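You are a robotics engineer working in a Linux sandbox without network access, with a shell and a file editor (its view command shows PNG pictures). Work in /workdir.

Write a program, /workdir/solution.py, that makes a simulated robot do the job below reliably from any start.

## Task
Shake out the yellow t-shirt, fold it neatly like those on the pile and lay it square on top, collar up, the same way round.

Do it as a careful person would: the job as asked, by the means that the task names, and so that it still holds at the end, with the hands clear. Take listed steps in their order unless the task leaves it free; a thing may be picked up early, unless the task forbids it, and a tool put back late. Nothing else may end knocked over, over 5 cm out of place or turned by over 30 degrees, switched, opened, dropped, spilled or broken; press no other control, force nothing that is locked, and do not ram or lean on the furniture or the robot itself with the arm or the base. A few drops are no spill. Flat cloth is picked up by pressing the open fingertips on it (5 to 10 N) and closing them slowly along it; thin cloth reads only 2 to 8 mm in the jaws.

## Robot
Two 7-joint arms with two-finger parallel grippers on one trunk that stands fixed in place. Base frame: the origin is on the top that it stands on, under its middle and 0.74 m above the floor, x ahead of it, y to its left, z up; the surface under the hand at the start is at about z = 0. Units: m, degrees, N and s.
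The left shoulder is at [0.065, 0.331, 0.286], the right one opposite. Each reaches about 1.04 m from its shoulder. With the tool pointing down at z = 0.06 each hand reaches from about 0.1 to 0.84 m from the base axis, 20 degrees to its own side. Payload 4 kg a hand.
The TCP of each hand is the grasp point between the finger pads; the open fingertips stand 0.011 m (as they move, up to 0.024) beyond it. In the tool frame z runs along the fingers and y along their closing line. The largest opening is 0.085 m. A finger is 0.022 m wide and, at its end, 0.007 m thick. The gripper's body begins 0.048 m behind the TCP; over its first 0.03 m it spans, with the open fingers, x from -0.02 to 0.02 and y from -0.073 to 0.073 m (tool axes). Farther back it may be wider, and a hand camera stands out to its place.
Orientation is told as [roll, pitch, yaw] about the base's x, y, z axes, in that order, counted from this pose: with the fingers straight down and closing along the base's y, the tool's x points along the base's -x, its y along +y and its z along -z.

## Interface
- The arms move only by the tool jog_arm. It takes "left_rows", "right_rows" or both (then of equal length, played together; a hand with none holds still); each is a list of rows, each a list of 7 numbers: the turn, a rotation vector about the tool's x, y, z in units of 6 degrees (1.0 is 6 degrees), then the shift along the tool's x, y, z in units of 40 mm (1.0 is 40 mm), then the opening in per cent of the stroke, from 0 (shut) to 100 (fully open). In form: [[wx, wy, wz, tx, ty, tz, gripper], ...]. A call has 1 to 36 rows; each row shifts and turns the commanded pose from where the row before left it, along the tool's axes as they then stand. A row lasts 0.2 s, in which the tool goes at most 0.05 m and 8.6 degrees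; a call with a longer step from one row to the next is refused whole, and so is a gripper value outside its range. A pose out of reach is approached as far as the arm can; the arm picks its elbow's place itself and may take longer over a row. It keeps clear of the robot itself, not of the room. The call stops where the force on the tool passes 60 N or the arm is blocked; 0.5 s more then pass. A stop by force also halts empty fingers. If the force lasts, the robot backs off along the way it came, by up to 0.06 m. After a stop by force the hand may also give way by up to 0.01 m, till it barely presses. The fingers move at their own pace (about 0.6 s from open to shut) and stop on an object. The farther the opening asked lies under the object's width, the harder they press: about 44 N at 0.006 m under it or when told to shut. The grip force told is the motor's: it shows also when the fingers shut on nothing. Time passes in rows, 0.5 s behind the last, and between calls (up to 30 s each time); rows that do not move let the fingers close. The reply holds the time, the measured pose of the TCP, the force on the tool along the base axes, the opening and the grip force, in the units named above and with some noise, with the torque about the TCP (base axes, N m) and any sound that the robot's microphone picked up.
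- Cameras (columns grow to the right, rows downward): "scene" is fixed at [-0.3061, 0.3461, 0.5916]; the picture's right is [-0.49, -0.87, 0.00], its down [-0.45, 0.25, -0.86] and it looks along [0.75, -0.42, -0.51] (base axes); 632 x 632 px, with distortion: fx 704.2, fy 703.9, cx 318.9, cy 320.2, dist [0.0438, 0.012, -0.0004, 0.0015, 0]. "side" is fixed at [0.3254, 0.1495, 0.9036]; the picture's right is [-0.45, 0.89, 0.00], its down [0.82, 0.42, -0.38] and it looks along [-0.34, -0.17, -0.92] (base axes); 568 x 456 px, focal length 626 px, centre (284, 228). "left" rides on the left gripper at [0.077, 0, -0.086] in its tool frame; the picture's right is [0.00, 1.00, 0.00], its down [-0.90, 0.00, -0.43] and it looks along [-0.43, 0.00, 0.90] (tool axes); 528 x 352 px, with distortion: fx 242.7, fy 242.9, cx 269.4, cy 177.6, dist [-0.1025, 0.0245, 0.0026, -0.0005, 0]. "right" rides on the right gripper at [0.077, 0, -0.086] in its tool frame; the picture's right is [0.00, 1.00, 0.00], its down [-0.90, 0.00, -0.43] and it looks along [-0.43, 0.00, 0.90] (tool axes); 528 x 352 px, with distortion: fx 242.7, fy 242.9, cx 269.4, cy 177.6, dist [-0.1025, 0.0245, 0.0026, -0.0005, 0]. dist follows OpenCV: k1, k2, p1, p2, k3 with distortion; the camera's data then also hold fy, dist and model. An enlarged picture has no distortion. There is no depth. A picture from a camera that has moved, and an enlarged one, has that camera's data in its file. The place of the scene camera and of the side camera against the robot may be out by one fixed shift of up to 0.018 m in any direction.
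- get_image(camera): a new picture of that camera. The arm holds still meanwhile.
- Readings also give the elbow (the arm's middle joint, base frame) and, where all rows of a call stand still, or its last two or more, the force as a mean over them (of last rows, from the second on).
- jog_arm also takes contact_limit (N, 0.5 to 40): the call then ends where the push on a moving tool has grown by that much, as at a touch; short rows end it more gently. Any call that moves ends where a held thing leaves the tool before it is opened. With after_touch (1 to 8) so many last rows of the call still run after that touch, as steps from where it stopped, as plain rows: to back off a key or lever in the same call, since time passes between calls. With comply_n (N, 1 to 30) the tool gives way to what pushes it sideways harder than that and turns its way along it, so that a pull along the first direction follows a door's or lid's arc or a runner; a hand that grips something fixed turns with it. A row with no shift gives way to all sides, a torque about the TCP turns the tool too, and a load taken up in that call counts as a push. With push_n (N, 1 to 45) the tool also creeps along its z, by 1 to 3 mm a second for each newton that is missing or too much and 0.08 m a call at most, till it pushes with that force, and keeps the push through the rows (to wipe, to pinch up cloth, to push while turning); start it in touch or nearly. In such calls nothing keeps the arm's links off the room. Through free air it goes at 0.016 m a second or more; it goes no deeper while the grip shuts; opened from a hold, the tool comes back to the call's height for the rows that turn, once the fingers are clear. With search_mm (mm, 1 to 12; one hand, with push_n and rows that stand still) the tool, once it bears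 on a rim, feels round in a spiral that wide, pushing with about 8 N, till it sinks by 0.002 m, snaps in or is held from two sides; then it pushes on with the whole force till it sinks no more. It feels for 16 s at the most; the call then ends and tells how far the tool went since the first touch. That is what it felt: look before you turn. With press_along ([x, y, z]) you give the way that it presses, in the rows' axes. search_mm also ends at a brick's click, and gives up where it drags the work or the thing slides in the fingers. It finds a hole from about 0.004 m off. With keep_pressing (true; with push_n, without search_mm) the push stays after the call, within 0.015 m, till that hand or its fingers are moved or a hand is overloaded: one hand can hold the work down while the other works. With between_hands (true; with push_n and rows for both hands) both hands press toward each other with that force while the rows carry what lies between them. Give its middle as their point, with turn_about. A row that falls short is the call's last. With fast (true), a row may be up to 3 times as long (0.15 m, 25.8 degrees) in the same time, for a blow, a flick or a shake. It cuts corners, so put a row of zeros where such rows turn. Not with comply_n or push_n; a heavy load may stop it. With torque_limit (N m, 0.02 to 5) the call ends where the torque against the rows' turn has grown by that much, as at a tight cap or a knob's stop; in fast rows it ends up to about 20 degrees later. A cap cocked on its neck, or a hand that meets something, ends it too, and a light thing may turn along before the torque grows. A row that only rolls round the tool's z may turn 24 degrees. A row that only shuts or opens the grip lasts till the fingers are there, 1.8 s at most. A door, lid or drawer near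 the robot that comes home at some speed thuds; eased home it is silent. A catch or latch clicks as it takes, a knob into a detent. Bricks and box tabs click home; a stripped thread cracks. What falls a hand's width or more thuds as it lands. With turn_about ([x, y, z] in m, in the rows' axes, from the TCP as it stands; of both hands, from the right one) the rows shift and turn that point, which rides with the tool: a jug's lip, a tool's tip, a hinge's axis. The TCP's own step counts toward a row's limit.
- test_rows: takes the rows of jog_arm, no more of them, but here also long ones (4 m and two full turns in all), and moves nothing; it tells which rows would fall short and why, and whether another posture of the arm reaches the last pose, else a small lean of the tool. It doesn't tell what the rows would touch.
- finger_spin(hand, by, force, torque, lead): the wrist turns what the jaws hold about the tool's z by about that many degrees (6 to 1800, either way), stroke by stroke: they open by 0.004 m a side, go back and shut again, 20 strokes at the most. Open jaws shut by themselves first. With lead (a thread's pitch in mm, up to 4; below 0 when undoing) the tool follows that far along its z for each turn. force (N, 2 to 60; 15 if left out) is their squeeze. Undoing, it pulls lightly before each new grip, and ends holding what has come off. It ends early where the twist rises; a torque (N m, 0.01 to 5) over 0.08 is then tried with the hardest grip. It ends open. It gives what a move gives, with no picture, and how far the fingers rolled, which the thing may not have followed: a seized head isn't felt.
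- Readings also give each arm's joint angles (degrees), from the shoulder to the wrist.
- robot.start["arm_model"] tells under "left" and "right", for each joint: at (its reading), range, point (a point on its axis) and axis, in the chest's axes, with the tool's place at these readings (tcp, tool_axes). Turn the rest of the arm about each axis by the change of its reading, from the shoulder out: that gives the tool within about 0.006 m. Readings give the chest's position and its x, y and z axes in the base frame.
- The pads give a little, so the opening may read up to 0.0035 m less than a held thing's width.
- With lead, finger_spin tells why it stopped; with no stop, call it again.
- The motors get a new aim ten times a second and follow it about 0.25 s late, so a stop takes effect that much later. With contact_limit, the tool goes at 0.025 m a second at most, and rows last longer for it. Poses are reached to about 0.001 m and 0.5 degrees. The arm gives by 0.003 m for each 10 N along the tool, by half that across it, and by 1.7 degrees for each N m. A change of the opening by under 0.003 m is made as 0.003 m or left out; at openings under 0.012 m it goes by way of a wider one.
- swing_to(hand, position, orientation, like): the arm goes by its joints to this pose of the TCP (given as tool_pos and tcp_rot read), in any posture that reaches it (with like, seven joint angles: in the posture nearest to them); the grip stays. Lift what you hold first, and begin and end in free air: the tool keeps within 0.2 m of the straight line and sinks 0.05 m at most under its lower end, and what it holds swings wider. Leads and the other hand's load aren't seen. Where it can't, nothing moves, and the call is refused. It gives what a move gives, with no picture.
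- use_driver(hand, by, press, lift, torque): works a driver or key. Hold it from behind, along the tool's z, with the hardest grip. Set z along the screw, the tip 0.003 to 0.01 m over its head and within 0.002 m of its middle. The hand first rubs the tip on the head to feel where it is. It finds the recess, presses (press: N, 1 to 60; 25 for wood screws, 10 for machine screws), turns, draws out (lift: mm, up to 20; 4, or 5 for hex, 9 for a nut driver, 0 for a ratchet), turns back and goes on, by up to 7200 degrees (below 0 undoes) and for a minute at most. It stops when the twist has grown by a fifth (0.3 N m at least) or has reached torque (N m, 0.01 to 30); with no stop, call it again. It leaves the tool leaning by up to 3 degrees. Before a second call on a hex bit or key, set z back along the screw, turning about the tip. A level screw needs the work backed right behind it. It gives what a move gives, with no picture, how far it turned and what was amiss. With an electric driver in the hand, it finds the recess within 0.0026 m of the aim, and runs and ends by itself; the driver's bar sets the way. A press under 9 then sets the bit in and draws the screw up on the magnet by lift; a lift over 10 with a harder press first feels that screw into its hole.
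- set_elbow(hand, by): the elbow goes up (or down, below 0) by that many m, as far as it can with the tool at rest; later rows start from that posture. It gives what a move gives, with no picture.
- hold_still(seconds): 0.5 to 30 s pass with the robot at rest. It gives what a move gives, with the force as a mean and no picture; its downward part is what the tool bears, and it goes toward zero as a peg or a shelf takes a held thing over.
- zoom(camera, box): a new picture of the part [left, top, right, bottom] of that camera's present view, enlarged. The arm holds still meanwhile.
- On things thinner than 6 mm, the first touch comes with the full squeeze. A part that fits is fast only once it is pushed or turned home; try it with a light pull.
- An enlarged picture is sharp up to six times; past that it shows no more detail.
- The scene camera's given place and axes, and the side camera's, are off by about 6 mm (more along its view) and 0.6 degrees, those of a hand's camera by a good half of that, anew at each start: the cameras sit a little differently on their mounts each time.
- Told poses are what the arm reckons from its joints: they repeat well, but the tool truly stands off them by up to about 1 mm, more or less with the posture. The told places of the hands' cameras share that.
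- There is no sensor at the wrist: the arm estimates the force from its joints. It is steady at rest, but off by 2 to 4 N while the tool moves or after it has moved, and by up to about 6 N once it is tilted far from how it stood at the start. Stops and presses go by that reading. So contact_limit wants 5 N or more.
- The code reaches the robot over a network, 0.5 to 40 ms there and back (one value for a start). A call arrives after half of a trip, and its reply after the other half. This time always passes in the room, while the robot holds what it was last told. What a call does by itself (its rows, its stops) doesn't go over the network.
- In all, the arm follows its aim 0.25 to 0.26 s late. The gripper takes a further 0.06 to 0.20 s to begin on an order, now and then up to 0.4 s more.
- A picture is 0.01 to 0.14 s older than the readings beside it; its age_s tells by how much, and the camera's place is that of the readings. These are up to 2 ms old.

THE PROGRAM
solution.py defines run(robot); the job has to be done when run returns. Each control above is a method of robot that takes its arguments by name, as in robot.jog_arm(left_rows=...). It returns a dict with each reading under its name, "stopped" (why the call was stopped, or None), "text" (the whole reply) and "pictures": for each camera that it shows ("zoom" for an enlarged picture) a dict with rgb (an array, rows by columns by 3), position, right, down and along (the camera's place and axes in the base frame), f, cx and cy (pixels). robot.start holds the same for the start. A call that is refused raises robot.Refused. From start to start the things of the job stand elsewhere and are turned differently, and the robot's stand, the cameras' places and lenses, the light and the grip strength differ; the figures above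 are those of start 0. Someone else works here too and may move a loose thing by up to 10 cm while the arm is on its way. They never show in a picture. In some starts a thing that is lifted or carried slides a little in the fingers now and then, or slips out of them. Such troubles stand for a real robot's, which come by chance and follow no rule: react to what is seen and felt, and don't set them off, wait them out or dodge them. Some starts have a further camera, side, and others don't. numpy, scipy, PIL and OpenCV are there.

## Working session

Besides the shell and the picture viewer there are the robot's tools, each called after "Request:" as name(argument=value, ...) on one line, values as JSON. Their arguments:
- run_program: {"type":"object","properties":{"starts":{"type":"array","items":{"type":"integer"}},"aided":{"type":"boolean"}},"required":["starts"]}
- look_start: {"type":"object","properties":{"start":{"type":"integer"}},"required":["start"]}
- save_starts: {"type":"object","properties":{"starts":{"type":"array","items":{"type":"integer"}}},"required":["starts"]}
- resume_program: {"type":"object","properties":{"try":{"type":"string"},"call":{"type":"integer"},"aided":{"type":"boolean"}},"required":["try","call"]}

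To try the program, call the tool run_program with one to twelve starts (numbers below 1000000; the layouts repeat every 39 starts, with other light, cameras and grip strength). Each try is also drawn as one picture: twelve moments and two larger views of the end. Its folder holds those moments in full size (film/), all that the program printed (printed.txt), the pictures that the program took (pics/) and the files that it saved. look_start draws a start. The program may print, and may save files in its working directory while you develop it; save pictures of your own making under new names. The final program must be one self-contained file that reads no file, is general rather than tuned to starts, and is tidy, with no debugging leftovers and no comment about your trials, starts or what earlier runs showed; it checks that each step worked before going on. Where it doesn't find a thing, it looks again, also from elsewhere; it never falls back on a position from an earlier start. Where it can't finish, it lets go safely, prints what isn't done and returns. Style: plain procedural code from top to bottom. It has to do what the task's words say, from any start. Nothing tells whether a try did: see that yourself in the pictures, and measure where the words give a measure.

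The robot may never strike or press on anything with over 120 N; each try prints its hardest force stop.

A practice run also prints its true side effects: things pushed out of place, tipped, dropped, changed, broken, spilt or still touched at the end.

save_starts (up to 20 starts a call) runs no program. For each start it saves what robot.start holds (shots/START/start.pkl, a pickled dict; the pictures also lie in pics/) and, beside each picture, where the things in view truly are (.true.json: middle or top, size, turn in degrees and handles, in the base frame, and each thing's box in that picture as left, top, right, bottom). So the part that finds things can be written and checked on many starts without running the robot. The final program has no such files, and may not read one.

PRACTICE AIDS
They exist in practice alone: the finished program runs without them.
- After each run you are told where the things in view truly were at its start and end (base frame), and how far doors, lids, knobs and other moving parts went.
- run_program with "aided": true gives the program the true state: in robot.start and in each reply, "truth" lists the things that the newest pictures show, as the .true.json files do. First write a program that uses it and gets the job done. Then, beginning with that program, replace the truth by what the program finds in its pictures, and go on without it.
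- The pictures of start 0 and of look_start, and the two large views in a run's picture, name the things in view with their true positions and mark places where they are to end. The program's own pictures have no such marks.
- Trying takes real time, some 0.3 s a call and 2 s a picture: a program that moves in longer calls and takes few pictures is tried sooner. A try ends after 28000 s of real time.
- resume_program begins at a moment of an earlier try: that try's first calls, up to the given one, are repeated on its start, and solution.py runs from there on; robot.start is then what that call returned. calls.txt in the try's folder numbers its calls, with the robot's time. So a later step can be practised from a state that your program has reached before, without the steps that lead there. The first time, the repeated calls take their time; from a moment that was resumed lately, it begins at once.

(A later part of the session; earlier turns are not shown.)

```bash
cd /workdir; cat src/30_see.py src/40_room.py
```

```text
# ---------------------------------------------------------------- pictures and top views

def project(picture, points):
    """Column, row and depth of base frame points in a picture."""
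    offset = points - np.asarray(picture["position"])
    depth = offset @ np.asarray(picture["along"])
    x = offset @ np.asarray(picture["right"]) / np.maximum(depth, 1e-3)
    y = offset @ np.asarray(picture["down"]) / np.maximum(depth, 1e-3)
    k1, k2, p1, p2, k3 = picture.get("dist", np.zeros(5))
    r2 = np.minimum(x * x + y * y, 3.0)
    gain = 1 + r2 * (k1 + r2 * (k2 + r2 * k3))
    column = picture["cx"] + picture["f"] * (x * gain + 2 * p1 * x * y + p2 * (r2 + 2 * x * x))
    row = picture["cy"] + picture.get("fy", picture["f"]) * (y * gain + p1 * (r2 + 2 * y * y) + 2 * p2 * x * y)
    return np.where(depth > 0.02, column, -1e4), np.where(depth > 0.02, row, -1e4), depth


def arm_points(hand):
    """Foot, shoulder, elbow, wrist, flange and TCP of an arm as it stands."""
    model = state["model"][hand]
    turn, shift, points = np.eye(3), np.array(state["reply"]["chest position"]), []
    for point, axis, at, angle in zip(model["point"], model["axis"], model["at"], state["reply"][hand + "_joint angles"]):
        points.append(turn @ point + shift)
        joint = Rotation.from_rotvec(direction(np.array(axis)) * (angle - at), degrees=True).as_matrix()
        shift, turn = shift + turn @ (point - joint @ point), turn @ joint
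    return np.array([points[0] * [1, 1, 0], points[1], points[3], points[5], points[6], turn @ model["tcp"] + shift])


def with_open_view(picture, hand):
    """A hand camera's picture with, for each pixel, how far it lies from what the robot itself hides."""
    clear = np.ones(picture["rgb"].shape[:2], np.uint8)
    fingers = np.array([[2, 2], [2, 0.2], [0.62, 0.2], [0.5, 0.11], [0.27, 0.11], [0.3, 0.52]])
    fingers = np.vstack([fingers, fingers[::-1] * [-1, 1]])
    cv2.fillPoly(clear, [np.int32(fingers * picture["f"] + [picture["cx"], picture["cy"]])], 0)
    links = list(POST)
    for arm in HANDS:
        points = arm_points(arm)
        links += list(zip(points, points[1:], (0.055, 0.06) if arm == hand else (0.055, 0.06, 0.055, 0.085, 0.095)))
    for start, end, radius in links:
        for column, row, depth in zip(*project(picture, np.linspace(start, end, 24))):
            slant = np.hypot(column - picture["cx"], row - picture["cy"]) / picture["f"]
            if depth > 0.06 and slant < 1.6:
                cv2.circle(clear, (int(column), int(row)), int(picture["f"] * radius / depth * np.hypot(1, slant)), 0, -1)
    return dict(picture, open=cv2.distanceTransform(np.pad(clear, 1), cv2.DIST_L2, 3)[1:-1, 1:-1])


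def snap(hand):
    return with_open_view(state["robot"].get_image(camera=hand)["pictures"][hand], hand)


def grid(frame, half, cell):
    """Table places of a square top view whose columns run ahead and whose rows run to the left in a frame."""
    steps = (np.arange(round(2 * half / cell)) + 0.5) * cell - half
    return placed(np.asarray(frame, float), lattice(steps, steps)[:, ::-1]).reshape(len(steps), len(steps), 2)


def sight(picture, places, height):
    """Column and row of the places in a picture, and how well it shows them: 1 from straight above, 0 not at all."""
    points = joined(places, height)
    column, row, _ = (part.astype(np.float32) for part in project(picture, points))
    steep = (picture["position"][2] - height) / length(points - picture["position"])
    return column, row, np.minimum(cv2.remap(picture["open"], column, row, cv2.INTER_NEAREST) / 8, 1) * steep ** 2


def top_view(pictures, places, height):
    """Colours of the places at this height, each from the picture that shows it best, and how well that is."""
    colours, best = np.zeros(places.shape[:2] + (3,), np.uint8), np.zeros(places.shape[:2])
    for picture in pictures:
        column, row, worth = sight(picture, places, height)
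        colours[worth > best] = cv2.remap(picture["rgb"], column, row, cv2.INTER_LINEAR)[worth > best]
        best = np.maximum(best, worth)
    return colours, best


def viewpoint(places, had, height):
    """The hand and the pose that add most to how well the places have been seen."""
    plans = []
    for hand in HANDS:
        views = lattice(np.arange(-165, 166, 7.5), np.arange(0.2, 0.7, 0.06), [height], np.arange(-140, 141, 35))
        views = polar_poses(hand, *views.T, 100.0)
        axes = tool_axes(hand, views)
        rays = joined(places, 0.0) - (views[:, :3] + axes @ [0.077, 0, -0.097])[:, None]
        right, down, along = np.einsum("npi,nij,kj->knp", rays, axes, [[0, 1, 0], [-0.9, 0, -0.43], [-0.43, 0, 0.9]])
        shown = (np.abs(right) < 0.95 * along) & (down > -0.66 * along) & (down < 0.06 * along)
        gain = over(shown * direction(rays)[..., 2] ** 2 - had).mean(-1)
        away = length(views[:, :3] - where(hand)[:3]) + np.abs(views[:, 5] - where(hand)[5]) / 300
        worth = gain * (1 - 0.1 * away) - 5 * strain(hand, views)
        plans.append((worth.max(), hand, views[worth.argmax()]))
    return max(plans, key=lambda plan: plan[0])[1:]


def cover(places, pictures=(), enough=0.6, height=0.46):
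    """Add pictures from above until they show all these places well, or no better ones can be had."""
    pictures, places = list(pictures), places[::len(places) // 150 + 1]
    had = top_view(pictures, places[None], 0.0)[1][0]
    for _ in range(4):
        missing = np.sum(had < enough)
        if missing <= 0.01 * len(places):
            break
        hand, view = viewpoint(places, np.where(had < enough, had, 0.3 + 0.7 * had), height)
        go_to({hand: view[None]})
        pictures.append(snap(hand))
        before, had = had, top_view(pictures, places[None], 0.0)[1][0]
        if np.sum((had - before)[before < enough]) < 0.03 * missing:
            break
    return pictures


def tints(colours):
    """Shares of red, green and blue in each cell's light."""
    smooth = cv2.GaussianBlur(colours.astype(np.float32), (3, 3), 0) + 1.0
    return np.moveaxis(smooth / smooth.sum(-1, keepdims=True), -1, 0)


def is_yellow(colours, bluest=0.17):
    red, green, blue = tints(colours)
    return (blue < bluest) & (green > 0.55 * red) & (green < 1.15 * red) & (colours.max(-1) > 20)


def is_red(colours):
    red, green, blue = tints(colours)
    return (red > 0.43) & (green < 0.68 * red) & (blue > 0.55 * green) & (colours.max(-1) > 15)


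def morph(mask, operation, size):
    return cv2.morphologyEx(mask.astype(np.uint8), operation, cv2.getStructuringElement(cv2.MORPH_ELLIPSE, (size, size))) > 0


def outline_of(mask):
    """Columns and rows round the largest patch of a mask, anticlockwise as seen from above."""
    outlines = cv2.findContours(mask.astype(np.uint8), cv2.RETR_EXTERNAL, cv2.CHAIN_APPROX_NONE)[0]
    return max(outlines, key=cv2.contourArea)[::-1, 0] if outlines else np.zeros((1, 2), np.int32)


def filled(outline, shape):
    return cv2.fillPoly(np.zeros(shape, np.uint8), [np.int32(outline)], 1) > 0


def depth_inside(mask, cell):
    """Distance to a mask's outline: above zero inside it, below zero outside."""
    mask = mask.astype(np.uint8)
    return (cv2.distanceTransform(mask, cv2.DIST_L2, 5) - cv2.distanceTransform(1 - mask, cv2.DIST_L2, 5)) * cell


def box_round(places, near):
    """Frame and size of the least rectangle round places, with its bearing as near as can be to the one given."""
    turn = near + (cv2.minAreaRect(np.float32(places))[2] - near + 45) % 90 - 45
    inside = local(np.array([0, 0, turn]), places)
    return np.r_[placed(np.array([0, 0, turn]), [(inside.min(0) + inside.max(0)) / 2])[0], turn], np.ptp(inside, axis=0)


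# ---------------------------------------------------------------- the table and the pile

ROOM_HALF, ROOM_CELL, CELL = 1.3, 0.01, 0.002
ROOM = grid([0, 0, 0], ROOM_HALF, ROOM_CELL)
RIM = 0.005  # the outline of a folded shirt lies this far under its top


def read_map(name, places):
    cells = np.clip(((places + ROOM_HALF) / ROOM_CELL).astype(int), 0, len(ROOM) - 1)
    return state[name][cells[..., 1], cells[..., 0]]


def beyond_box(frame, size, places):
    """How far places lie outside a rectangle; below zero inside it."""
    return (np.abs(local(frame, places)) - size / 2).max(-1)


def survey():
    """Pictures all round, from just ahead of the trunk."""
    pictures = [with_open_view(state["reply"]["pictures"][hand], hand) for hand in HANDS]
    for hand in HANDS:
        way = np.sign(twist_of(hand, where(hand)) + 0.01)
        for twist in (120 * way, 0, -120 * way):
            swing(hand, polar_poses(hand, -40 * SIDE[hand], 0.277, 0.43, twist, 100.0))
            pictures.append(snap(hand))
    return pictures


def map_table(pictures):
    """Note how far each place lies from the table's edges, and from those of them that may have a wall."""
    blue_votes, pale_votes, looks = np.zeros((3,) + ROOM.shape[:2])
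    for picture in pictures:
        colours, worth = top_view([picture], ROOM, 0.0)
        red, green, blue = tints(colours)
        seen = (worth > 0) & (colours.max(-1) > 15)
        blue_votes += seen & (blue > red) & (blue > green - 0.02)
        pale_votes += seen & (red > green) & (green > blue) & (red < 0.44)
        looks += seen
    column, row = outline_of(morph(blue_votes > 0.4 * looks, cv2.MORPH_OPEN, 5)).T
    frame, size = box_round(ROOM[row, column], 0.0)
    if size.prod() < 0.4:
        raise Trouble("the table was not found")
    state["edge"], state["wall"] = -beyond_box(frame, size, ROOM), np.ones(looks.shape)
    for axis, sign in product((0, 1), (1, -1)):
        beyond = sign * local(frame, ROOM)[..., axis] - size[axis] / 2
        strip = (beyond > 0.05) & (beyond < 0.3) & (np.abs(local(frame, ROOM)[..., 1 - axis]) < size[1 - axis] / 2)
        if looks[strip].sum() < 20 or pale_votes[strip].sum() > 0.35 * looks[strip].sum():
            state["wall"] = np.minimum(state["wall"], -beyond)
    state["unseen"] = (looks == 0) & (state["edge"] > -0.15)
    state["free"] = np.min([state["edge"]] + [length(ROOM - foot) - 0.05 for foot in FOOT.values()]
                           + [gap_to_line(ROOM, np.array([0.0, 0.0]), np.array([-0.1, 0.0])) - 0.05], 0)


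def pile_top(pictures, places, height):
    colours, worth = top_view(pictures, places, height)
    return is_red(colours) & (worth > 0) & (read_map("edge", places) > 0.02), worth > 0


def spot_pile(pictures):
    """Rough middle of what shows of the pile, or None."""
    top = np.any([pile_top([picture], ROOM, 0.05)[0] for picture in pictures], 0)
    top = filled(outline_of(morph(top, cv2.MORPH_OPEN, 3)), top.shape)
    return ROOM[top].mean(0) if top.sum() * ROOM_CELL ** 2 > 0.002 else None


def height_from_two(pictures, places, find):
    """The height at which a patch looks most alike in the two pictures that show it from the farthest apart."""
    showing = [picture for picture in pictures if find([picture], places, 0.05)[0].mean() > 0.06]
    pairs = list(product(showing, showing))
    pair = max(pairs, key=lambda two: length(np.subtract(two[0]["position"], two[1]["position"])[:2]), default=None)
    if pair is None or length(np.subtract(pair[0]["position"], pair[1]["position"])[:2]) < 0.1:
        return None
    heights, unlike = np.arange(0.01, 0.2, 0.003), []
    for height in heights:
        (one, one_seen), (two, two_seen) = (find([picture], places, height) for picture in pair)
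        both = one_seen & two_seen
        unlike.append(((one ^ two) & both).sum() / (((one | two) & both).sum() + 1))
    return heights[np.argmin(unlike)]


def creases(colours, is_cloth):
    """How much darker each cell of the cloth is than the cloth around it."""
    light, cloth = np.log(colours.sum(-1) + 9.0), morph(is_cloth(colours), cv2.MORPH_ERODE, 5) * 1.0
    near, far = (cv2.GaussianBlur(light * cloth, (0, 0), blur) / (cv2.GaussianBlur(cloth, (0, 0), blur) + 1e-6) for blur in (1, 5))
    return (far - near) * cloth


def collar_marks(pictures, frame, size, height, is_cloth):
    """For each side of a folded shirt, from straight ahead leftward: how dark a neckline runs inside it."""
    marks = []
    for quarter in range(4):
        dark = creases(top_view(pictures, grid(frame + [0, 0, 90 * quarter], 0.16, CELL), height)[0], is_cloth)
        across, inside, aside = np.linspace(-0.04, 0.04, 21), np.arange(0.04, 0.09, 0.002), np.arange(-0.012, 0.013, 0.004)
        across, inside, aside = np.meshgrid(across, inside, aside, indexing="ij")
        cells = np.array([across + aside, size[quarter % 2] / 2 - inside + across ** 2 / 0.09])
        marks.append(map_coordinates(dark, (cells + 0.16) / CELL, order=1).mean(0).max())
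    return np.array(marks)


def measure_pile(pictures, middle):
    """Frame (ahead is the collar), size and height of the pile's top, or None if the pictures leave doubt."""
    places = grid([*middle, 0], 0.25, 2 * CELL)
    height = state["pile"]["height"] if "pile" in state else height_from_two(pictures, places, pile_top)
    if height is None:
        return None
    places = grid([*middle, 0], 0.25, CELL)
    top, seen = pile_top(pictures, places, height)
    outline = outline_of(morph(top, cv2.MORPH_OPEN, 7))
    frame, size = box_round(places[outline[:, 1], outline[:, 0]], 0.0)
    if size.min() < 0.15 or size.max() > 0.32 or seen[beyond_box(frame, size, places) < 0.01].mean() < 0.98:
        return None
    marks = collar_marks(pictures, frame, size, height, is_red)
    quarter = marks.argmax()
    if marks[quarter] < 1.4 * np.sort(marks)[-2]:
        return None
    frame[2] = wrapped(frame[2] + 90 * quarter)
    return {"frame": frame, "size": np.roll(size, quarter), "height": height}


def find_pile(earlier):
    """Look at the pile from close by, searching for it as long as it doesn't show."""
    pictures, middle = [], state["pile"]["frame"][:2] if "pile" in state else spot_pile(earlier)
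    for attempt in range(5):
        if middle is None:
            pictures = cover(ROOM[state["unseen"] | (state["edge"] > 0) & ("pile" in state)], pictures, 0.2)
        else:
            places = ROOM[length(ROOM - middle) < 0.17]
            pictures = cover(places, [], 0.7, 0.42 - 0.04 * attempt) + pictures[-2:]
        if "pile" not in state:
            earlier = earlier + pictures
            map_table(earlier)
        middle = spot_pile(pictures)
        pile = None if middle is None else measure_pile(earlier + pictures, middle)
        if pile:
            state["pile"] = pile
            return
    raise Trouble("the pile and its collar were not made out")


def feel_pile():
    """Touch the top of the pile to learn its height."""
    pile = state["pile"]
    above = poses(pile["frame"][:2], pile["height"] + 0.035, np.arange(0.0, 180.0, 15.0)[:, None])
    (hand, (pose,)), = easiest(share_out([above]))[2].items()
    go_to({hand: changed(pose, height=pose[2] + 0.08)[None]})
    move({hand: pose})
    move({hand: changed(pose, height=pile["height"] - 0.03)}, contact_limit=6)
    if state["reply"]["stopped"]:
        pile["height"] = where(hand)[2] - RIM
    move({hand: changed(pose, height=pose[2] + 0.08)})


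def clutter(places, margin=0.015):
    """Cost of laying cloth on these places, summed over the last axis."""
    pile = state["pile"]
    room = np.minimum(read_map("free", places), beyond_box(pile["frame"], pile["size"] + 0.03, places))
    return (over(margin - room) + 5 * over(-room) + 20 * over(-room - 0.015)).sum(-1)


def ground(place):
    """Height of what cloth lies on at a place."""
    pile = state["pile"]
    return pile["height"] + RIM + 0.003 if beyond_box(pile["frame"], pile["size"], place) < 0.02 else 0.0
```

```bash
cd /workdir; cat src/50_shirt.py src/60_handle.py
```

```text
# ---------------------------------------------------------------- seeing the shirt

LENGTH, HALF_WIDTH, ARMPIT, SLEEVE_END = 0.475, 0.17, 0.27, np.array([0.365, 0.265])  # a flat shirt, from its hem's middle
HALF_BODY = np.vstack([np.linspace([0, 0.02], [0, 0.14], 5), np.linspace([0.03, HALF_WIDTH], [0.39, HALF_WIDTH], 13),
                       np.linspace([0.43, 0.15], [0.466, 0.07], 5), [[0.465, 0.015]]])
BODY = np.vstack([HALF_BODY, HALF_BODY * [1, -1]])  # points round it, without the sleeves
FLAT = [[0, -1], [1, 1]]  # the least and the most that it may reach ahead and to the left


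def shirt_patch(pictures, places, height, gaps):
    colours, worth = top_view(pictures, places, height)
    mask = morph(is_yellow(colours), cv2.MORPH_DILATE, 5) & is_yellow(colours, 0.225) & (read_map("edge", places) > -0.01)
    mask = morph(mask, cv2.MORPH_CLOSE, gaps)
    outline = outline_of(morph(mask, cv2.MORPH_OPEN, 3))
    return colours, worth, outline, filled(outline, mask.shape)


def look_at_shirt(expected, height=0.004):
    """A top view of the whole shirt; it is looked for at the expected places first."""
    pictures = []
    for _ in range(5):
        pictures = cover(expected, pictures)
        _, worth, _, patch = shirt_patch(pictures, ROOM, height, 3)
        if patch.sum() * ROOM_CELL ** 2 < 0.004:
            expected = ROOM[(state["free"] > 0.03) & (worth < 0.6)]
        elif np.mean(worth[morph(patch, cv2.MORPH_DILATE, 5) & (state["free"] > 0.04)] < 0.3) > 0.003:
            expected = ROOM[morph(patch, cv2.MORPH_DILATE, 11) & (state["free"] > 0.03)]
        else:
            break
    if patch.sum() * ROOM_CELL ** 2 < 0.004:
        raise Trouble("the yellow shirt was not found")
    places = grid([*ROOM[patch].mean(0), 0], 0.45, CELL)
    colours, _, outline, mask = shirt_patch(pictures, places, height, 7)
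    state["expected"] = ROOM[morph(patch, cv2.MORPH_DILATE, 7)]
    return {"pictures": pictures, "places": places, "colours": colours, "mask": mask, "height": height,
            "outline": places[outline[:, 1], outline[:, 0]], "depth": depth_inside(mask, CELL)}


def depth_at(view, places):
    """How far inside the shirt's outline these places lie."""
    cells = (places - view["places"][0, 0]) / CELL
    return map_coordinates(view["depth"], [cells[..., 1], cells[..., 0]], order=1, mode="nearest")


def has_moved(view, hand):
    """Whether a new picture from this hand disagrees with the top view."""
    places = view["places"][::2, ::2]
    colours, worth = top_view([snap(hand)], places, view["height"])
    depth, yellow = depth_at(view, places), is_yellow(colours)
    red, _, blue = tints(colours)
    wrong = (worth > 0.5) & (yellow & (depth < -0.03) | (blue > red) & (depth > 0.02)) & (read_map("edge", places) > 0)
    return morph(wrong, cv2.MORPH_OPEN, 3).sum() * (2 * CELL) ** 2 > 0.0005


def cloth_share(view, place):
    """How much of the table round a place the shirt covers: a quarter at a square corner, a half at an edge."""
    return view["mask"][length(view["places"] - place) < 0.05].mean()


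def shows_front(view):
    """Whether the print on the chest is in sight."""
    red, green, blue = tints(view["colours"])
    return np.sum((view["depth"] > 0.008) & (green > red) & (green > blue + 0.08)) * CELL ** 2 > 0.0004


def far_ends(view):
    """The two points of the outline that lie farthest apart."""
    points = view["outline"][::2]
    return points[list(np.unravel_index(length(points[:, None] - points).argmax(), (len(points),) * 2))]


def tip_grip(view, tip):
    """Where to pinch a tip of the shirt, deeper after each miss, and the bearing of the jaws across it."""
    near = view["places"][view["mask"] & (length(view["places"] - tip) < 0.045)]
    inward = direction(near.mean(0) - tip)
    return tip + (0.022 + 0.012 * (state["misses"] % 4)) * inward, bearing(inward) + 90


def edges(view):
    """Pairs of neighbouring corners, each with the frame between them that looks into the shirt."""
    outline = view["outline"]
    for ends in sorted({tuple((outline @ unit(turn + np.array([-45, 45])).T).argmax(0)) for turn in range(0, 360, 10)}):
        corners = outline[list(ends)]
        frame = np.r_[corners.mean(0), bearing(corners[1] - corners[0]) + 90]
        if local(frame, outline)[:, 0].min() > -0.09:
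            yield corners, frame


def stitch_mark(view, frame, width):
    """How clearly a line of stitches runs just inside an edge."""
    places = placed(frame, lattice(np.arange(-20, 60) / 1000, np.linspace(-0.42, 0.42, 160) * width)).reshape(80, 160, 2)
    light = np.log(top_view(view["pictures"], places, view["height"])[0].sum(-1) + 9.0)
    light = cv2.GaussianBlur(light, (0, 0), sigmaX=6, sigmaY=1.2)
    ridge = np.minimum(light[:-12], light[12:]) - light[6:-6]
    return np.median((ridge * (np.abs(depth_at(view, places[6:-6]) - 0.019) < 0.009)).max(0))


def find_hem(view, held):
    """Corners and frame of the straight, stitched edge that is as long as a hem, or None; held is where it was laid."""
    best, hem = 0.015, None
    for corners, frame in edges(view):
        width, bow = length(corners[1] - corners[0]), np.abs(depth_at(view, np.linspace(*corners, 20))).max()
        mark = min(stitch_mark(view, frame, width), 0.08) + 0.02 * (held is not None and length(frame[:2] - held) < 0.07)
        mark -= abs(width - 2 * HALF_WIDTH + 0.005) + over(bow - 0.01)
        mark -= 0.3 * over(max(cloth_share(view, corner) for corner in corners) - 0.33)
        if mark > best:
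            best, hem = mark, (corners, frame)
    return hem


def fresh_edge(view):
    """The ends of the longest edge but the one by which the shirt was last held."""
    def worth(edge):
        corners, frame = edge
        turn = wrapped(frame[2] - state["laid"][2])
        stale = abs(turn) < 25 and abs(local(state["laid"], frame[:2])[0]) < 0.1
        return length(corners[1] - corners[0]) - 0.3 * stale - 0.3 * sum(cloth_share(view, corner) for corner in corners)

    return max(edges(view), key=worth)[0]


def sleeve_ends(view, hem):
    """The points of the outline that lie farthest out to both sides, away from the hem."""
    return view["outline"][(view["outline"] @ unit(hem[2] + np.array([60, -60])).T).argmax(0)]


def sides_of(view, frame):
    """Where the near and right, and the far and left side of a folded shirt run in a frame."""
    outline = local(frame, view["outline"])
    share = (outline - (outline.min(0) + outline.max(0)) / 2) / np.ptp(outline, axis=0)
    facing = np.c_[-share, share].argmax(1)
    return np.reshape([np.median(outline[facing == side, side % 2]) for side in range(4)], (2, 2))


def fit_shape(view, frame, limits):
    """The frame near this one in which the body, folded back to the limits, best fits the outline; and the worst misfit."""
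    shape = np.clip(BODY, *limits)
    sleeve = (shape[:, 0] > ARMPIT) & (np.abs(shape[:, 1]) == HALF_WIDTH)
    for step in (0.02, 0.006, 0.002, 0.0007):
        frames = frame + lattice(*[np.arange(-5, 6)] * 3) * [step, step, 200 * step]
        depth = depth_at(view, placed(frames, shape))
        misfit = np.where(sleeve, over(-depth), np.abs(depth))
        best = np.sum(misfit ** 2, -1).argmin()
        frame = frames[best]
    return frame, misfit[best].max()


# ---------------------------------------------------------------- taking and leaving cloth

BITE, SWEEP, DRAG = 0.03, 0.035, 0.08  # grip inside an edge; stroke on letting go; how far laid cloth is drawn taut
ONE_LAYER = 0.002


def holds(hand, least=0.0008):
    return state["opening"][hand] == 0 and state["reply"][hand + "_grip_width"] > least


def check_hold(hands, least=0.0008):
    if not all(holds(hand, least) for hand in hands):
        raise Trouble("the cloth is not in the fingers")


def within_reach(paths):
    if pose_costs(paths).max() > 0.25:
        raise Trouble("the arms have no room for the next step")
    return paths


def pinch(paths, opening, outward=(0.0, 0.0), view=None):
    """Pinch the cloth where the paths begin. With outward, the inner finger stays and the outer one sweeps in."""
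    def stage(above, gap):
        half, stages = gap / 200 * STROKE, {}
        for hand, (pose, *_) in paths.items():
            dip = np.abs(unit(pose[5] + np.array([90, 0])) @ np.radians(lean_of(hand, pose))) @ [0.7 * half, 0.008]
            stages[hand] = changed(pose, np.multiply(outward, half), pose[2] + above + dip, gap)
        return stages

    go_to({hand: np.vstack([stage(0.12, opening)[hand], path]) for hand, path in paths.items()})
    if view is not None and has_moved(view, next(iter(paths))):
        raise Trouble("the shirt has been moved")
    closing = [stage(-0.001 + 0.0002 * (n % 2), gap) for n, gap in enumerate(np.linspace(opening, 0, 6)[1:])]
    move(stage(0.008, opening), stage(-0.001, opening), stage(-0.0012, opening), *closing, stage(-0.0005, 0))
    if not all(holds(hand, 0.0008 if view is None else ONE_LAYER) for hand in paths):
        state["misses"] += 1
        move(*[stage(0.002, gap) for gap in np.linspace(0, opening, 4)[1:]], stage(0.003, opening), stage(0.12, opening))
        raise Trouble("the fingers did not get hold of the cloth")
    state["misses"] = 0


def release(hands, onward, opening=50.0):
    """Open while going on a little, so that the inner finger strokes the held edge flat, and rise."""
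    now = {hand: where(hand) for hand in hands}
    move(*[{hand: changed(now[hand], share * np.array(onward), opening=gap) for hand in hands}
           for share, gap in ((0.05, opening / 2), (0.25, opening), (0.5, opening), (0.75, opening), (1, opening))],
         {hand: changed(now[hand], onward, now[hand][2] + 0.1, opening) for hand in hands})


def shake(hands, stroke):
    now = {hand: where(hand) for hand in hands}
    move(*[{hand: now[hand] + np.r_[np.multiply(stroke, way), 0, 0, 0, 0] for hand in hands} for way in (1, -1, 1, -1, 0, 0, 0)],
         pace=0.14, fast=True)
    check_hold(hands)


def open_up(hand):
    now = where(hand)
    move(*[{hand: changed(now, height=now[2] + 0.002 * n, opening=60)} for n in range(1, 5)],
         {hand: changed(now, height=max(now[2] + 0.01, 0.18), opening=60)})


def let_go():
    """Put down whatever is still held and take the hands up."""
    aloft = [hand for hand in HANDS if holds(hand) and where(hand)[2] > 0.1]
    for hand in HANDS:
        if hand not in aloft[:1]:
            open_up(hand)
    if aloft:
        lay_in_line(aloft[0])


# ---------------------------------------------------------------- spreading the shirt out

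def free_frames(footprint, most):
    """Frames in which a footprint has the most room on the table, and what each costs."""
    spots = ROOM[::2, ::2].reshape(-1, 2)
    spots = spots[(clutter(spots[:, None]) == 0) & (length(spots - [0.2, 0]) < 0.6)]
    frames = joined(spots[:, None].repeat(36, 1), np.arange(-180.0, 180.0, 10.0)).reshape(-1, 3)
    cost = clutter(placed(frames, footprint))
    good = np.flatnonzero(cost <= np.sort(cost)[min(most // 3, len(cost) - 1)] + 0.02)
    good = np.random.default_rng(len(state["holds"])).permutation(good)[:most]
    return frames[good], cost[good]


def lay_in_line(hand):
    """Hang the shirt from one hand, shake it and lay it down in a line, so that its lowest tip lies clear."""
    frames, cost = free_frames(lattice(np.arange(-0.04, 0.56, 0.07), [-0.08, 0, 0.08]), 900)
    places = placed(frames, [[0.55, 0], [0.64, 0], [0.58, 0], [0.32, 0], [0, 0], [-SWEEP, 0]])
    paths = poses(places, np.array([0.62, 0.6, 0.5, 0.25, 0.025, 0.025]), frames[:, 2:])
    ends = [poses(places[:, n:n + 1], 0.0, frames[:, 2:] + 90) for n in (0, 4)]
    _, number, paths = easiest([{hand: paths}], cost + job_cost(ends))
    frame, path = frames[number], paths[hand]
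    state["holds"].append("tip")
    move({hand: changed(where(hand), height=max(where(hand)[2], 0.25))})
    go_to({hand: path}, 0.35)
    state["laid"], state["expected"] = frame, placed(frame, lattice(np.arange(-0.05, 0.56, 0.04), np.linspace(-0.1, 0.1, 5)))
    shake([hand], (0, 0, 0.05))
    move({hand: path[1:-1]})
    release([hand], -SWEEP * unit(frame[2]))


def take_tip(view):
    """Pinch an end of the shirt, as far as can be from where it was last held; tell with which hand."""
    away = length(view["outline"] - (view["outline"].mean(0) if state["laid"] is None else state["laid"][:2]))
    numbers = np.arange(away.argmax() % 12, len(away), 12)
    grips = [tip_grip(view, tip) for tip in view["outline"][numbers]]
    paths = np.array([[poses(place, ground(place), jaws + turn)] for place, jaws in grips for turn in (0, -30, 30)])
    paths = within_reach(easiest(share_out([paths]), (np.array([0, 0.01, 0.01]) - away[numbers, None]).ravel())[2])
    pinch(paths, 50)
    return next(iter(paths))


def across_of(vector):
    """Bearing from the right hand to the left one, counted so that the arms don't cross between two of them."""
    return (bearing(vector) + 90) % 360 - 90


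def laying(frames, left, right, side, gap, hang):
    """Paths that lift two grips, pass the place for shaking and lay the shirt down in each of the frames.

    The left hand ends on this side of the frames, the hands this far apart; the shirt hangs down this far.
    """
    middle, before, apart = (left[0] + right[0]) / 2, across_of(left[0] - right[0]), length(left[0] - right[0])
    ahead = np.array([hang / 2, hang + DRAG, hang + DRAG - 0.04, hang - 0.08, hang / 2, 0, -SWEEP])
    heights = np.array([0, 0.14, 0.34, hang + 0.1, hang + 0.04, hang - 0.04, hang - 0.08, hang / 2, 0.012, 0.012])
    lay, share = placed(frames, np.c_[ahead + BITE, 0 * ahead]), np.r_[0, 0, 0.5, np.ones(7)]
    middles = np.concatenate([middle + share[:3, None] * (lay[:, :1] - middle), lay], 1)
    turn = share * (across_of(unit(frames[:, 2:] + 90 * side)) - before)
    halves = unit(before + turn) * np.r_[apart, [min(apart, gap) - 0.025] * 2, [gap] * 7][:, None] / 2
    return {hand: poses(middles + SIDE[hand] * halves, heights + np.r_[[ground(place)] * 2, np.zeros(8)], jaws + turn)
            for hand, (place, jaws) in zip(HANDS, (left, right))}


def spaced(paths, gap):
    """The paths of both hands, this far apart."""
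    across = (paths["left"] - paths["right"])[:, :2]
    return {hand: changed(path, SIDE[hand] * (gap * direction(across) - across) / 2) for hand, path in paths.items()}


def stretch():
    """Draw the hands apart until the cloth is taut; tell how far apart they may then be."""
    across = direction((where("left") - where("right"))[:2])
    move({hand: changed(where(hand), SIDE[hand] * 0.09 * across) for hand in HANDS}, contact_limit=5)
    check_hold(HANDS)
    return length((where("left") - where("right"))[:2]) - 0.012


def shake_and_lay(paths, frame):
    """Lift what the hands hold, stretch it, shake it out and lay it down in the frame."""
    slack, planned = length(paths["left"][2:4, :2] - paths["right"][2:4, :2])
    move({hand: path[1:4] for hand, path in spaced(paths, slack).items()})
    paths = eased(spaced({hand: path[3:] for hand, path in paths.items()}, min(stretch(), planned + 0.05)))
    move({hand: path[0] for hand, path in paths.items()})
    shake(HANDS, np.r_[0.04 * unit(frame[2]), 0.02])
    move({hand: path[1:-1] for hand, path in paths.items()})
    check_hold(HANDS)
    release(HANDS, -SWEEP * unit(frame[2]))
    state["laid"] = frame


def lay_by_tips(view, tips):
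    """Shake the shirt out by two points of its outline and lay it down."""
    grips = [tip_grip(view, tip) for tip in tips]
    gap = min(length(grips[0][0] - grips[1][0]) + 0.05, 0.52)
    footprint = np.vstack([lattice([0, 0.1], np.linspace(-gap / 2, gap / 2, 7)), lattice([0.2, 0.3, 0.38], [-0.15, 0, 0.15])])
    frames, cost = free_frames(footprint, 500)
    cost = 0.5 * cost + job_cost([poses(placed(frames, [[0.33, side * 0.16]]), 0.0, frames[:, 2:]) for side in (1, -1)])
    ways = [laying(frames, *order, side, gap, 0.38) for order in (grips, grips[::-1]) for side in (1, -1)]
    _, number, paths = easiest(ways, cost)
    pinch(within_reach(paths), 50)
    state["holds"].append("tips")
    state["expected"] = placed(frames[number], lattice(np.arange(-0.02, 0.42, 0.04), np.linspace(-0.27, 0.27, 13)))
    shake_and_lay(paths, frames[number])


def lay_by_hem(view, corners, hem):
    """Shake the shirt out by the corners of its hem and lay it on its front, where it can be folded."""
    deeper = 0.006 * (state["misses"] % 3)
    grips = [(placed(np.r_[corner, hem[2]], [[BITE + deeper, -side * (0.02 + deeper)]])[0], hem[2])
             for corner, side in zip(corners, (1, -1))]
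    frames, cost = state["flat places"]
    side = -1 if shows_front(view) else 1
    ways = [laying(frames, *grips[::order], side * order, 0.3, LENGTH - BITE) for order in (1, -1)]
    _, number, paths = easiest(ways, cost)
    pinch(within_reach(paths), 50, -unit(hem[2]), view)
    state["holds"].append("hem")
    state["expected"] = placed(frames[number], lattice(np.arange(-0.02, LENGTH + 0.04, 0.04), np.linspace(-0.27, 0.27, 13)))
    shake_and_lay(paths, frames[number])


def lies_flat(view, hem):
    """The shirt's frame if it lies flat with both sleeves out, else None."""
    frame, misfit = fit_shape(view, hem, FLAT)
    outline = local(frame, view["outline"])
    sleeves = outline[outline[:, 0] > ARMPIT - 0.05, 1]
    allowed = min(0.012 + 0.001 * state["holds"].count("hem"), 0.02)
    return frame if misfit < allowed and min(sleeves.max(), -sleeves.min()) > HALF_WIDTH + 0.015 else None


def spread_out():
    """Hang and lay the shirt until it has been shaken and lies flat on its front; give its view and frame."""
    done, failures = state["holds"], 0
    while state["reply"]["t"] < TIME_LIMIT and failures < 8:
        view = look_at_shirt(state["expected"])
        hem = find_hem(view, state["laid"][:2] if done[-1] == "hem" else None) if done else None
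        flat = None if hem is None else lies_flat(view, hem[1])
        if flat is not None and not shows_front(view):
            return view, flat
        short = length(np.subtract(*far_ends(view))) < 0.46 and done[-3:] != ["tip"] * 3
        try:
            if not done or failures > 1 or flat is None and "tip" not in done[-6:]:
                lay_in_line(take_tip(view))
            elif hem is not None and (flat is not None or done[-2:] != ["hem"] * 2):
                lay_by_hem(view, *hem)
            elif hem is not None:
                lay_by_tips(view, sleeve_ends(view, hem[1]))
            elif done[-1] == "tip" and short:
                lay_in_line(take_tip(view))
            else:
                lay_by_tips(view, far_ends(view) if done[-1] == "tip" else fresh_edge(view))
            failures = 0
        except Trouble as trouble:
            print("trying again:", trouble)
            failures += 1
            let_go()
    raise Trouble("the shirt could not be spread out")
```

```bash
cd /workdir; cat src/70_fold.py dev/wrap.py dev/b2.py
```

```text
# ---------------------------------------------------------------- folding

SHOULDERS = 0.459  # where the hem comes to lie
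PARCEL_BITE, PARCEL_DROP, PARCEL_SWEEP, PARCEL_GRIPS, PARCEL_DRAG = 0.04, 0.018, 0.04, 0.08, 0.015


def leaning_apart(paths):
    """Tilt two hands that work close together so that their wrists stand farther apart than their fingers."""
    apart = paths[0][..., :2] - paths[1][..., :2]
    for path, sign in zip(paths, (-1, 1)):
        path[..., 3:5] += sign * 7 * direction(apart) * (length(apart) < 0.22)[..., None]
    return paths


def folding(frames, starts, ends, layers, shares=np.linspace(0, 1, 9)):
    """For each grip a path over an arc from its start to its end, both given in the frames."""
    paths = []
    for start, end in zip(starts, ends):
        places = placed(frames, start + (1 - np.cos(np.pi * shares))[:, None] / 2 * (end - start))
        heights = 0.4 * length(end - start) * np.sin(np.pi * shares) + layers * shares
        paths.append(poses(places, heights, frames[:, 2:] + bearing(end - start)))
    return leaning_apart(paths)


def side_fold(points, side, bite=BITE):
    """Starts and ends of the grips inside two points of the outline that turn one side in."""
    starts = np.array(points) - [0, side * bite]
    return starts, starts * [1, -1] + [0, side * state["pile"]["size"][1]]


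def hem_fold(hem, right, left, bite=BITE):
    """Starts and ends of the grips that bring the hem up to the shoulders."""
    starts = np.array([[hem + bite, left - 0.02], [hem + bite, right + 0.02]])
    return starts, starts * [-1, 1] + [hem + SHOULDERS, 0]


def carrying(frames, hang, parcel):
    """Ways to lift a parcel of this length by grips beside the frames and to lay it on the pile the other way up."""
    pile, arc = state["pile"], np.radians([90, 70, 50, 30, 0])
    top = pile["height"] + RIM
    ahead = np.r_[-PARCEL_DRAG, hang * np.cos(arc) - PARCEL_DRAG * np.sin(arc), hang + PARCEL_SWEEP] - parcel / 2
    heights = np.r_[0, 0.08, hang, [top + hang + 0.04] * 4, top + np.maximum(hang * np.sin(arc), PARCEL_DROP), top + PARCEL_DROP]
    lift, lay = placed(frames, [[0, 0], [-0.02, 0], [-hang / 2, 0]]), placed(pile["frame"], np.c_[ahead, 0 * ahead])
    share = np.r_[0, 0, 0, 0.25, 0.5, 0.75, np.ones(7)]
    between = lift[:, -1:] + share[3:6, None] * (lay[0] - lift[:, -1:])
    middles, ways = np.concatenate([lift, between, np.broadcast_to(lay, (len(frames), 7, 2))], 1), []
    for more in (0, 360, -360):
        jaws = frames[:, 2:] + share * (wrapped(pile["frame"][2] - frames[:, 2:] - 180) + more)
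        ways += share_out(leaning_apart([poses(middles + side * PARCEL_GRIPS * unit(jaws + 90), heights, jaws) for side in (1, -1)]))
    return ways


def flat_places():
    """Frames in which the flat shirt has room and both hands can fold it and carry it off, and what each costs."""
    body = lattice(np.linspace(-0.02, LENGTH, 8), np.linspace(-HALF_WIDTH, HALF_WIDTH, 6))
    frames, cost = free_frames(np.vstack([body, lattice([0.26, 0.35], [-0.24, 0.24]), [[LENGTH + 0.04, 0]]]), 1500)
    half = state["pile"]["size"][1] / 2
    folds = [side_fold([[0.022, side * HALF_WIDTH], SLEEVE_END * [1, side]], side) for side in (1, -1)]
    for starts, ends in folds + [hem_fold(0.0, -half, half)]:
        cost = cost + 2 * job_cost(folding(frames, starts, ends, 0.0, np.array([0.0, 1.0])))
    best = np.argsort(cost)[:500]
    grips = joined(placed(frames[best], [[SHOULDERS - PARCEL_BITE, 0]])[:, 0], frames[best, 2])
    carry = np.min([turn_hands(way)[0] for way in carrying(grips, SHOULDERS / 2 - PARCEL_BITE, SHOULDERS / 2)], 0)
    return frames[best], cost[best] + 0.4 * carry


def fold_over(view, frame, starts, ends, layers):
    paths = within_reach(easiest(share_out(folding(frame[None], starts, ends, layers)))[2])
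    onward = direction(np.subtract(*placed(frame, [ends[0], starts[0]])))
    pinch(paths, 52, -onward, view)
    move({hand: path[1:] for hand, path in paths.items()}, pace=0.035)
    check_hold(HANDS)
    release(HANDS, SWEEP * onward)


def fold_side(view, frame, side):
    outline = local(frame, view["outline"])
    hem, sleeve = (max(outline[np.abs(outline[:, 0] - at) < within], key=lambda point: side * point[1])
                   for at, within in ((0.03, 0.015), (SLEEVE_END[0], 0.08)))
    fold_over(view, frame, *side_fold([[0.022, hem[1]], sleeve], side, BITE + 0.006 * (state["misses"] % 3)), 0.014)


def fold_hem(view, frame):
    outline = local(frame, view["outline"])
    lower = outline[outline[:, 0] < 0.06]
    hem = np.median(lower[np.abs(lower[:, 1]) < 0.09, 0])
    fold_over(view, frame, *hem_fold(hem, lower[:, 1].min(), lower[:, 1].max(), BITE + 0.006 * (state["misses"] % 3)), 0.022)


def fold(view, frame):
    """Fold both sides and then the lower half onto the shirt's back; give the parcel's view and frame."""
    half = state["pile"]["size"][1] / 2
    shapes = [FLAT, [[0, -1], [1, half]], [[0, -half], [1, half]], [[SHOULDERS / 2, -half], [1, half]]]
    made = 0
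    for _ in range(8):
        try:
            fold_side(view, frame, 1 - 2 * made) if made < 2 else fold_hem(view, frame)
        except Trouble as trouble:
            print("trying again:", trouble)
            let_go()
        view = look_at_shirt(state["expected"], 0.008 + 0.002 * made)
        (before, before_misfit), (after, misfit) = (fit_shape(view, frame, shape) for shape in shapes[made:made + 2])
        if min(misfit, before_misfit) > 0.026:
            break
        frame, made = (after, made + 1) if misfit < before_misfit else (before, made)
        if made == 3:
            return view, frame
    raise Trouble("a fold went wrong")


# ---------------------------------------------------------------- onto the pile

def stack(view, frame):
    """Carry the parcel onto the pile."""
    find_pile([])
    (near, right), (far, left) = sides_of(view, frame)
    outline = local(frame, view["outline"]) - [0, (left + right) / 2]
    edge = min(outline[np.abs(outline[:, 1] - side * PARCEL_GRIPS) < 0.008, 0].max() for side in (1, -1))
    grips = np.r_[placed(frame, [[edge - PARCEL_BITE, (left + right) / 2]])[0], frame[2]]
    paths = within_reach(easiest(carrying(grips[None], edge - PARCEL_BITE - near, far - near))[2])
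    pinch(paths, 65, unit(frame[2]), view)
    move({hand: path[1:7] for hand, path in paths.items()}, pace=0.035)
    check_hold(HANDS)
    state["expected"] = ROOM[length(ROOM - state["pile"]["frame"][:2]) < 0.17]
    move({hand: path[7:-1] for hand, path in paths.items()}, pace=0.025)
    release(HANDS, PARCEL_SWEEP * unit(state["pile"]["frame"][2]))


def check_stack():
    """Make sure that the shirt lies square on the pile with its collar up."""
    pile = state["pile"]
    view = look_at_shirt(state["expected"], pile["height"] + 0.015)
    sides, outline = sides_of(view, pile["frame"]), local(pile["frame"], view["outline"])
    size = sides[1] - sides[0]
    if max(np.abs(sides - [[-0.5], [0.5]] * pile["size"]).max(), np.abs(size - pile["size"]).max()) > 0.022:
        raise Trouble("the shirt does not lie square on the pile")
    if np.max([sides[0] - outline.min(0), outline.max(0) - sides[1]]) > 0.018:
        raise Trouble("a part of the shirt sticks out")
    if not shows_front(view):
        raise Trouble("the front of the shirt is not on top")


def run(robot):
    state.update(robot=robot, reply=robot.start, model=robot.start["arm_model"], opening=dict.fromkeys(HANDS, 100.0),
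                 holds=[], laid=None, misses=0)
    pictures = survey()
    map_table(pictures)
    find_pile(pictures)
    feel_pile()
    find_pile([])
    state["flat places"] = flat_places()
    state["expected"] = ROOM[morph(shirt_patch(pictures, ROOM, 0.03, 3)[3], cv2.MORPH_DILATE, 7)]
    while state["reply"]["t"] < TIME_LIMIT:
        try:
            stack(*fold(*spread_out()))
            check_stack()
            return
        except Trouble as trouble:
            print("starting over:", trouble)
            let_go()


# ================================================================ DEV ONLY
import os, pickle, time, traceback
np.set_printoptions(precision=3, suppress=True, linewidth=220)
START = int(os.getcwd().split("start")[-1])
LOG = open("log.txt", "w", buffering=1)
DEV = {"n": 0, "t0": time.time(), "calls": 0, "truth": {}, "zooms": [], "limit": 700}
def log(*a): print("%5.0f %4.0f #%d" % (state["reply"]["t"], time.time() - DEV["t0"], DEV["calls"]), *a, file=LOG)
_print = print
def print(*a, **k):
    if "file" in k: return _print(*a, **k)
    log("PRINT", *a); _print(*a)
def tee(): return DEV["truth"].get("yellow t-shirt")
class Spy:
    def __init__(s, r):
        s.r = r; s.start = r.start; s.Refused = r.Refused; s.seen(r.start)
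    def seen(s, rep):
        for t in rep.get("truth") or []: DEV["truth"][t["name"]] = t
    def __getattr__(s, name):
        def call(**k):
            if state["reply"]["t"] > DEV["limit"] or os.path.exists("/workdir/STOP"): raise SystemError("too long")
            try: rep = getattr(s.r, name)(**k)
            except s.Refused as e: log("REFUSED", name, e); raise
            DEV["calls"] += 1; s.seen(rep)
            if name == "set_elbow": log("set_elbow", k["hand"])
            if rep.get("stopped") and "contact_limit" not in k: log("STOPPED", name, rep["stopped"], [(rep.get(h + "_tool_pos"), rep.get(h + "_wrist_force")) for h in HANDS])
            elif "short" in rep.get("text", "") or "thud" in rep.get("text", ""): log("TEXT", name, " | ".join(l for l in rep["text"].split("\n") if not l.startswith(("left_", "right_", "chest", "t:", "truth")))[:500], hands_text(HANDS, rep))
            return rep
        return call
def hands_text(hs=HANDS, r=None):
    if r: return " ".join("%s%s q%s" % (h[0], r.get(h + "_tool_pos"), r.get(h + "_joint angles")) for h in hs)
    r = state["reply"]
    return " ".join("%s%s F%s w%.1f/%.0f e%.2f" % (h[0], where(h)[[0, 1, 2, 5]], r[h + "_wrist_force"], 1000 * r[h + "_grip_width"], r[h + "_grip_force"], length(arm_balls(h, where(h))[3] - r[h + "_elbow"])) for h in hs)
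def after(name, f):
    g = globals()[name]
    def w(*a, **k):
        out = g(*a, **k); f(out, *a, **k); return out
    globals()[name] = w
def before(name, f):
    g = globals()[name]
    def w(*a, **k):
        f(*a, **k); return g(*a, **k)
    globals()[name] = w
def slim(ps): return [dict(p, open=np.uint8(np.minimum(p["open"], 255))) for p in ps]
def save_view(view, *a):
    DEV["n"] += 1; t = tee()
    keep = {k: state.get(k) for k in ("pile", "laid", "holds", "misses", "expected", "flat places", "opening", "model")}
    pickle.dump(dict(pictures=slim(view["pictures"]), middle=view["places"].mean((0, 1)), height=view["height"], truth=dict(DEV["truth"]), tag=DEV.get("tag"), call=DEV["calls"],
                     room={k: np.float32(state[k]) for k in ("edge", "wall", "free", "unseen")}, pile=state["pile"], keep=keep), open("view%02d.pkl" % DEV["n"], "wb"))
    log("VIEW", DEV["n"], DEV.get("tag"), len(view["pictures"]), "area %.3f" % (view["mask"].sum() * CELL ** 2), t and (np.array(t["own_corners"])[:, :2].tolist(), t["neck"], t["lies_open"], t["top_z"]))
    DEV["tag"] = "again"
after("look_at_shirt", save_view)
def tagger(name):
    def f(out, *a, **k): DEV["tag"] = name; log("DONE", name)
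    after(name, f)
for _n in ("lay_in_line", "lay_by_tips", "lay_by_hem", "fold_side", "fold_hem", "stack"): tagger(_n)
after("pinch", lambda out, paths, *a, **k: log("pinched", hands_text(paths)))
after("stretch", lambda out: log("stretched %.3f" % out, hands_text()))
after("find_pile", lambda out, *a: log("pile", state["pile"], {k: v for k, v in (DEV["truth"].get("folded red t-shirt") or {}).items() if k in ("centre", "yaw")}))
after("feel_pile", lambda out: log("felt", state["pile"]["height"]))
after("collar_marks", lambda out, *a: log("marks", out))
after("fit_shape", lambda out, v, f, l: log("fit", np.round(l, 3).tolist(), out[0], "%.3f" % out[1]))
after("sides_of", lambda out, v, f: log("sides", out.ravel(), "size", out[1] - out[0]))
after("find_hem", lambda out, v, h: log("hem", out and (out[0].ravel(), "%.3f" % length(out[0][0] - out[0][1])), "front" if shows_front(v) else ""))
after("has_moved", lambda out, *a: out and log("HAS MOVED"))
before("within_reach", lambda paths: log("plan", pose_costs(paths).round(2)))
before("check_hold", lambda hands, *a: all(holds(h, *a) for h in hands) or log("NOT HELD", hands_text(hands)))
before("release", lambda hands, *a, **k: log("release", hands_text(hands)))
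before("let_go", lambda: log("let go", hands_text()))
_move = move
def move(*steps, **k):
    _move(*steps, **k)
    if len(steps) == 9: log("closed", hands_text(steps[0]))
def restore(path):
    d = pickle.load(open(path, "rb")); state.update(d["room"]); state.update(d["keep"]); state["unseen"] = state["unseen"] > 0
    for p in d["pictures"]: p["open"] = np.float32(p["open"])
    places = grid([*d["middle"], 0], 0.45, CELL); colours, _, outline, mask = shirt_patch(d["pictures"], places, d["height"], 7)
    return {"pictures": d["pictures"], "places": places, "colours": colours, "mask": mask, "height": d["height"], "outline": places[outline[:, 1], outline[:, 0]], "depth": depth_inside(mask, CELL)}
_run = run
def run(robot):
    state["reply"] = robot.start
    try: (globals().get("dev_run") or _run)(Spy(robot))
    except BaseException as e:
        log("CRASH", traceback.format_exc()); _print("CRASH", repr(e))
    log("TRUTH", tee()); log("END")
VAR = {2: (0.04, 0.018, 0.04), 4: (0.03, 0.018, 0.04), 8: (0.05, 0.018, 0.05), 10: (0.04, 0.028, 0.04), 11: (0.03, 0.028, 0.04), 22: (0.04, 0.012, 0.05),
       24: (0.025, 0.02, 0.03), 5: (0.04, 0.02, 0.02), 16: (0.035, 0.02, 0.05), 17: (0.05, 0.025, 0.06), 7: (0.035, 0.014, 0.035), 30: (0.035, 0.02, 0.04)}
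PARCEL_BITE, PARCEL_DROP, PARCEL_SWEEP = VAR.get(START % 39, (0.04, 0.018, 0.04))
DEV["limit"] = 560
_check_stack = check_stack
def check_stack():
    try: _check_stack()
    except Trouble as e: log("CHECK", e)
    state["robot"].get_image(camera="scene")
before("release", lambda hands, *a, **k: where("left")[2] > 0.05 and len(hands) == 2 and [state["robot"].get_image(camera=c) for c in ("scene", "left", "right")])
```

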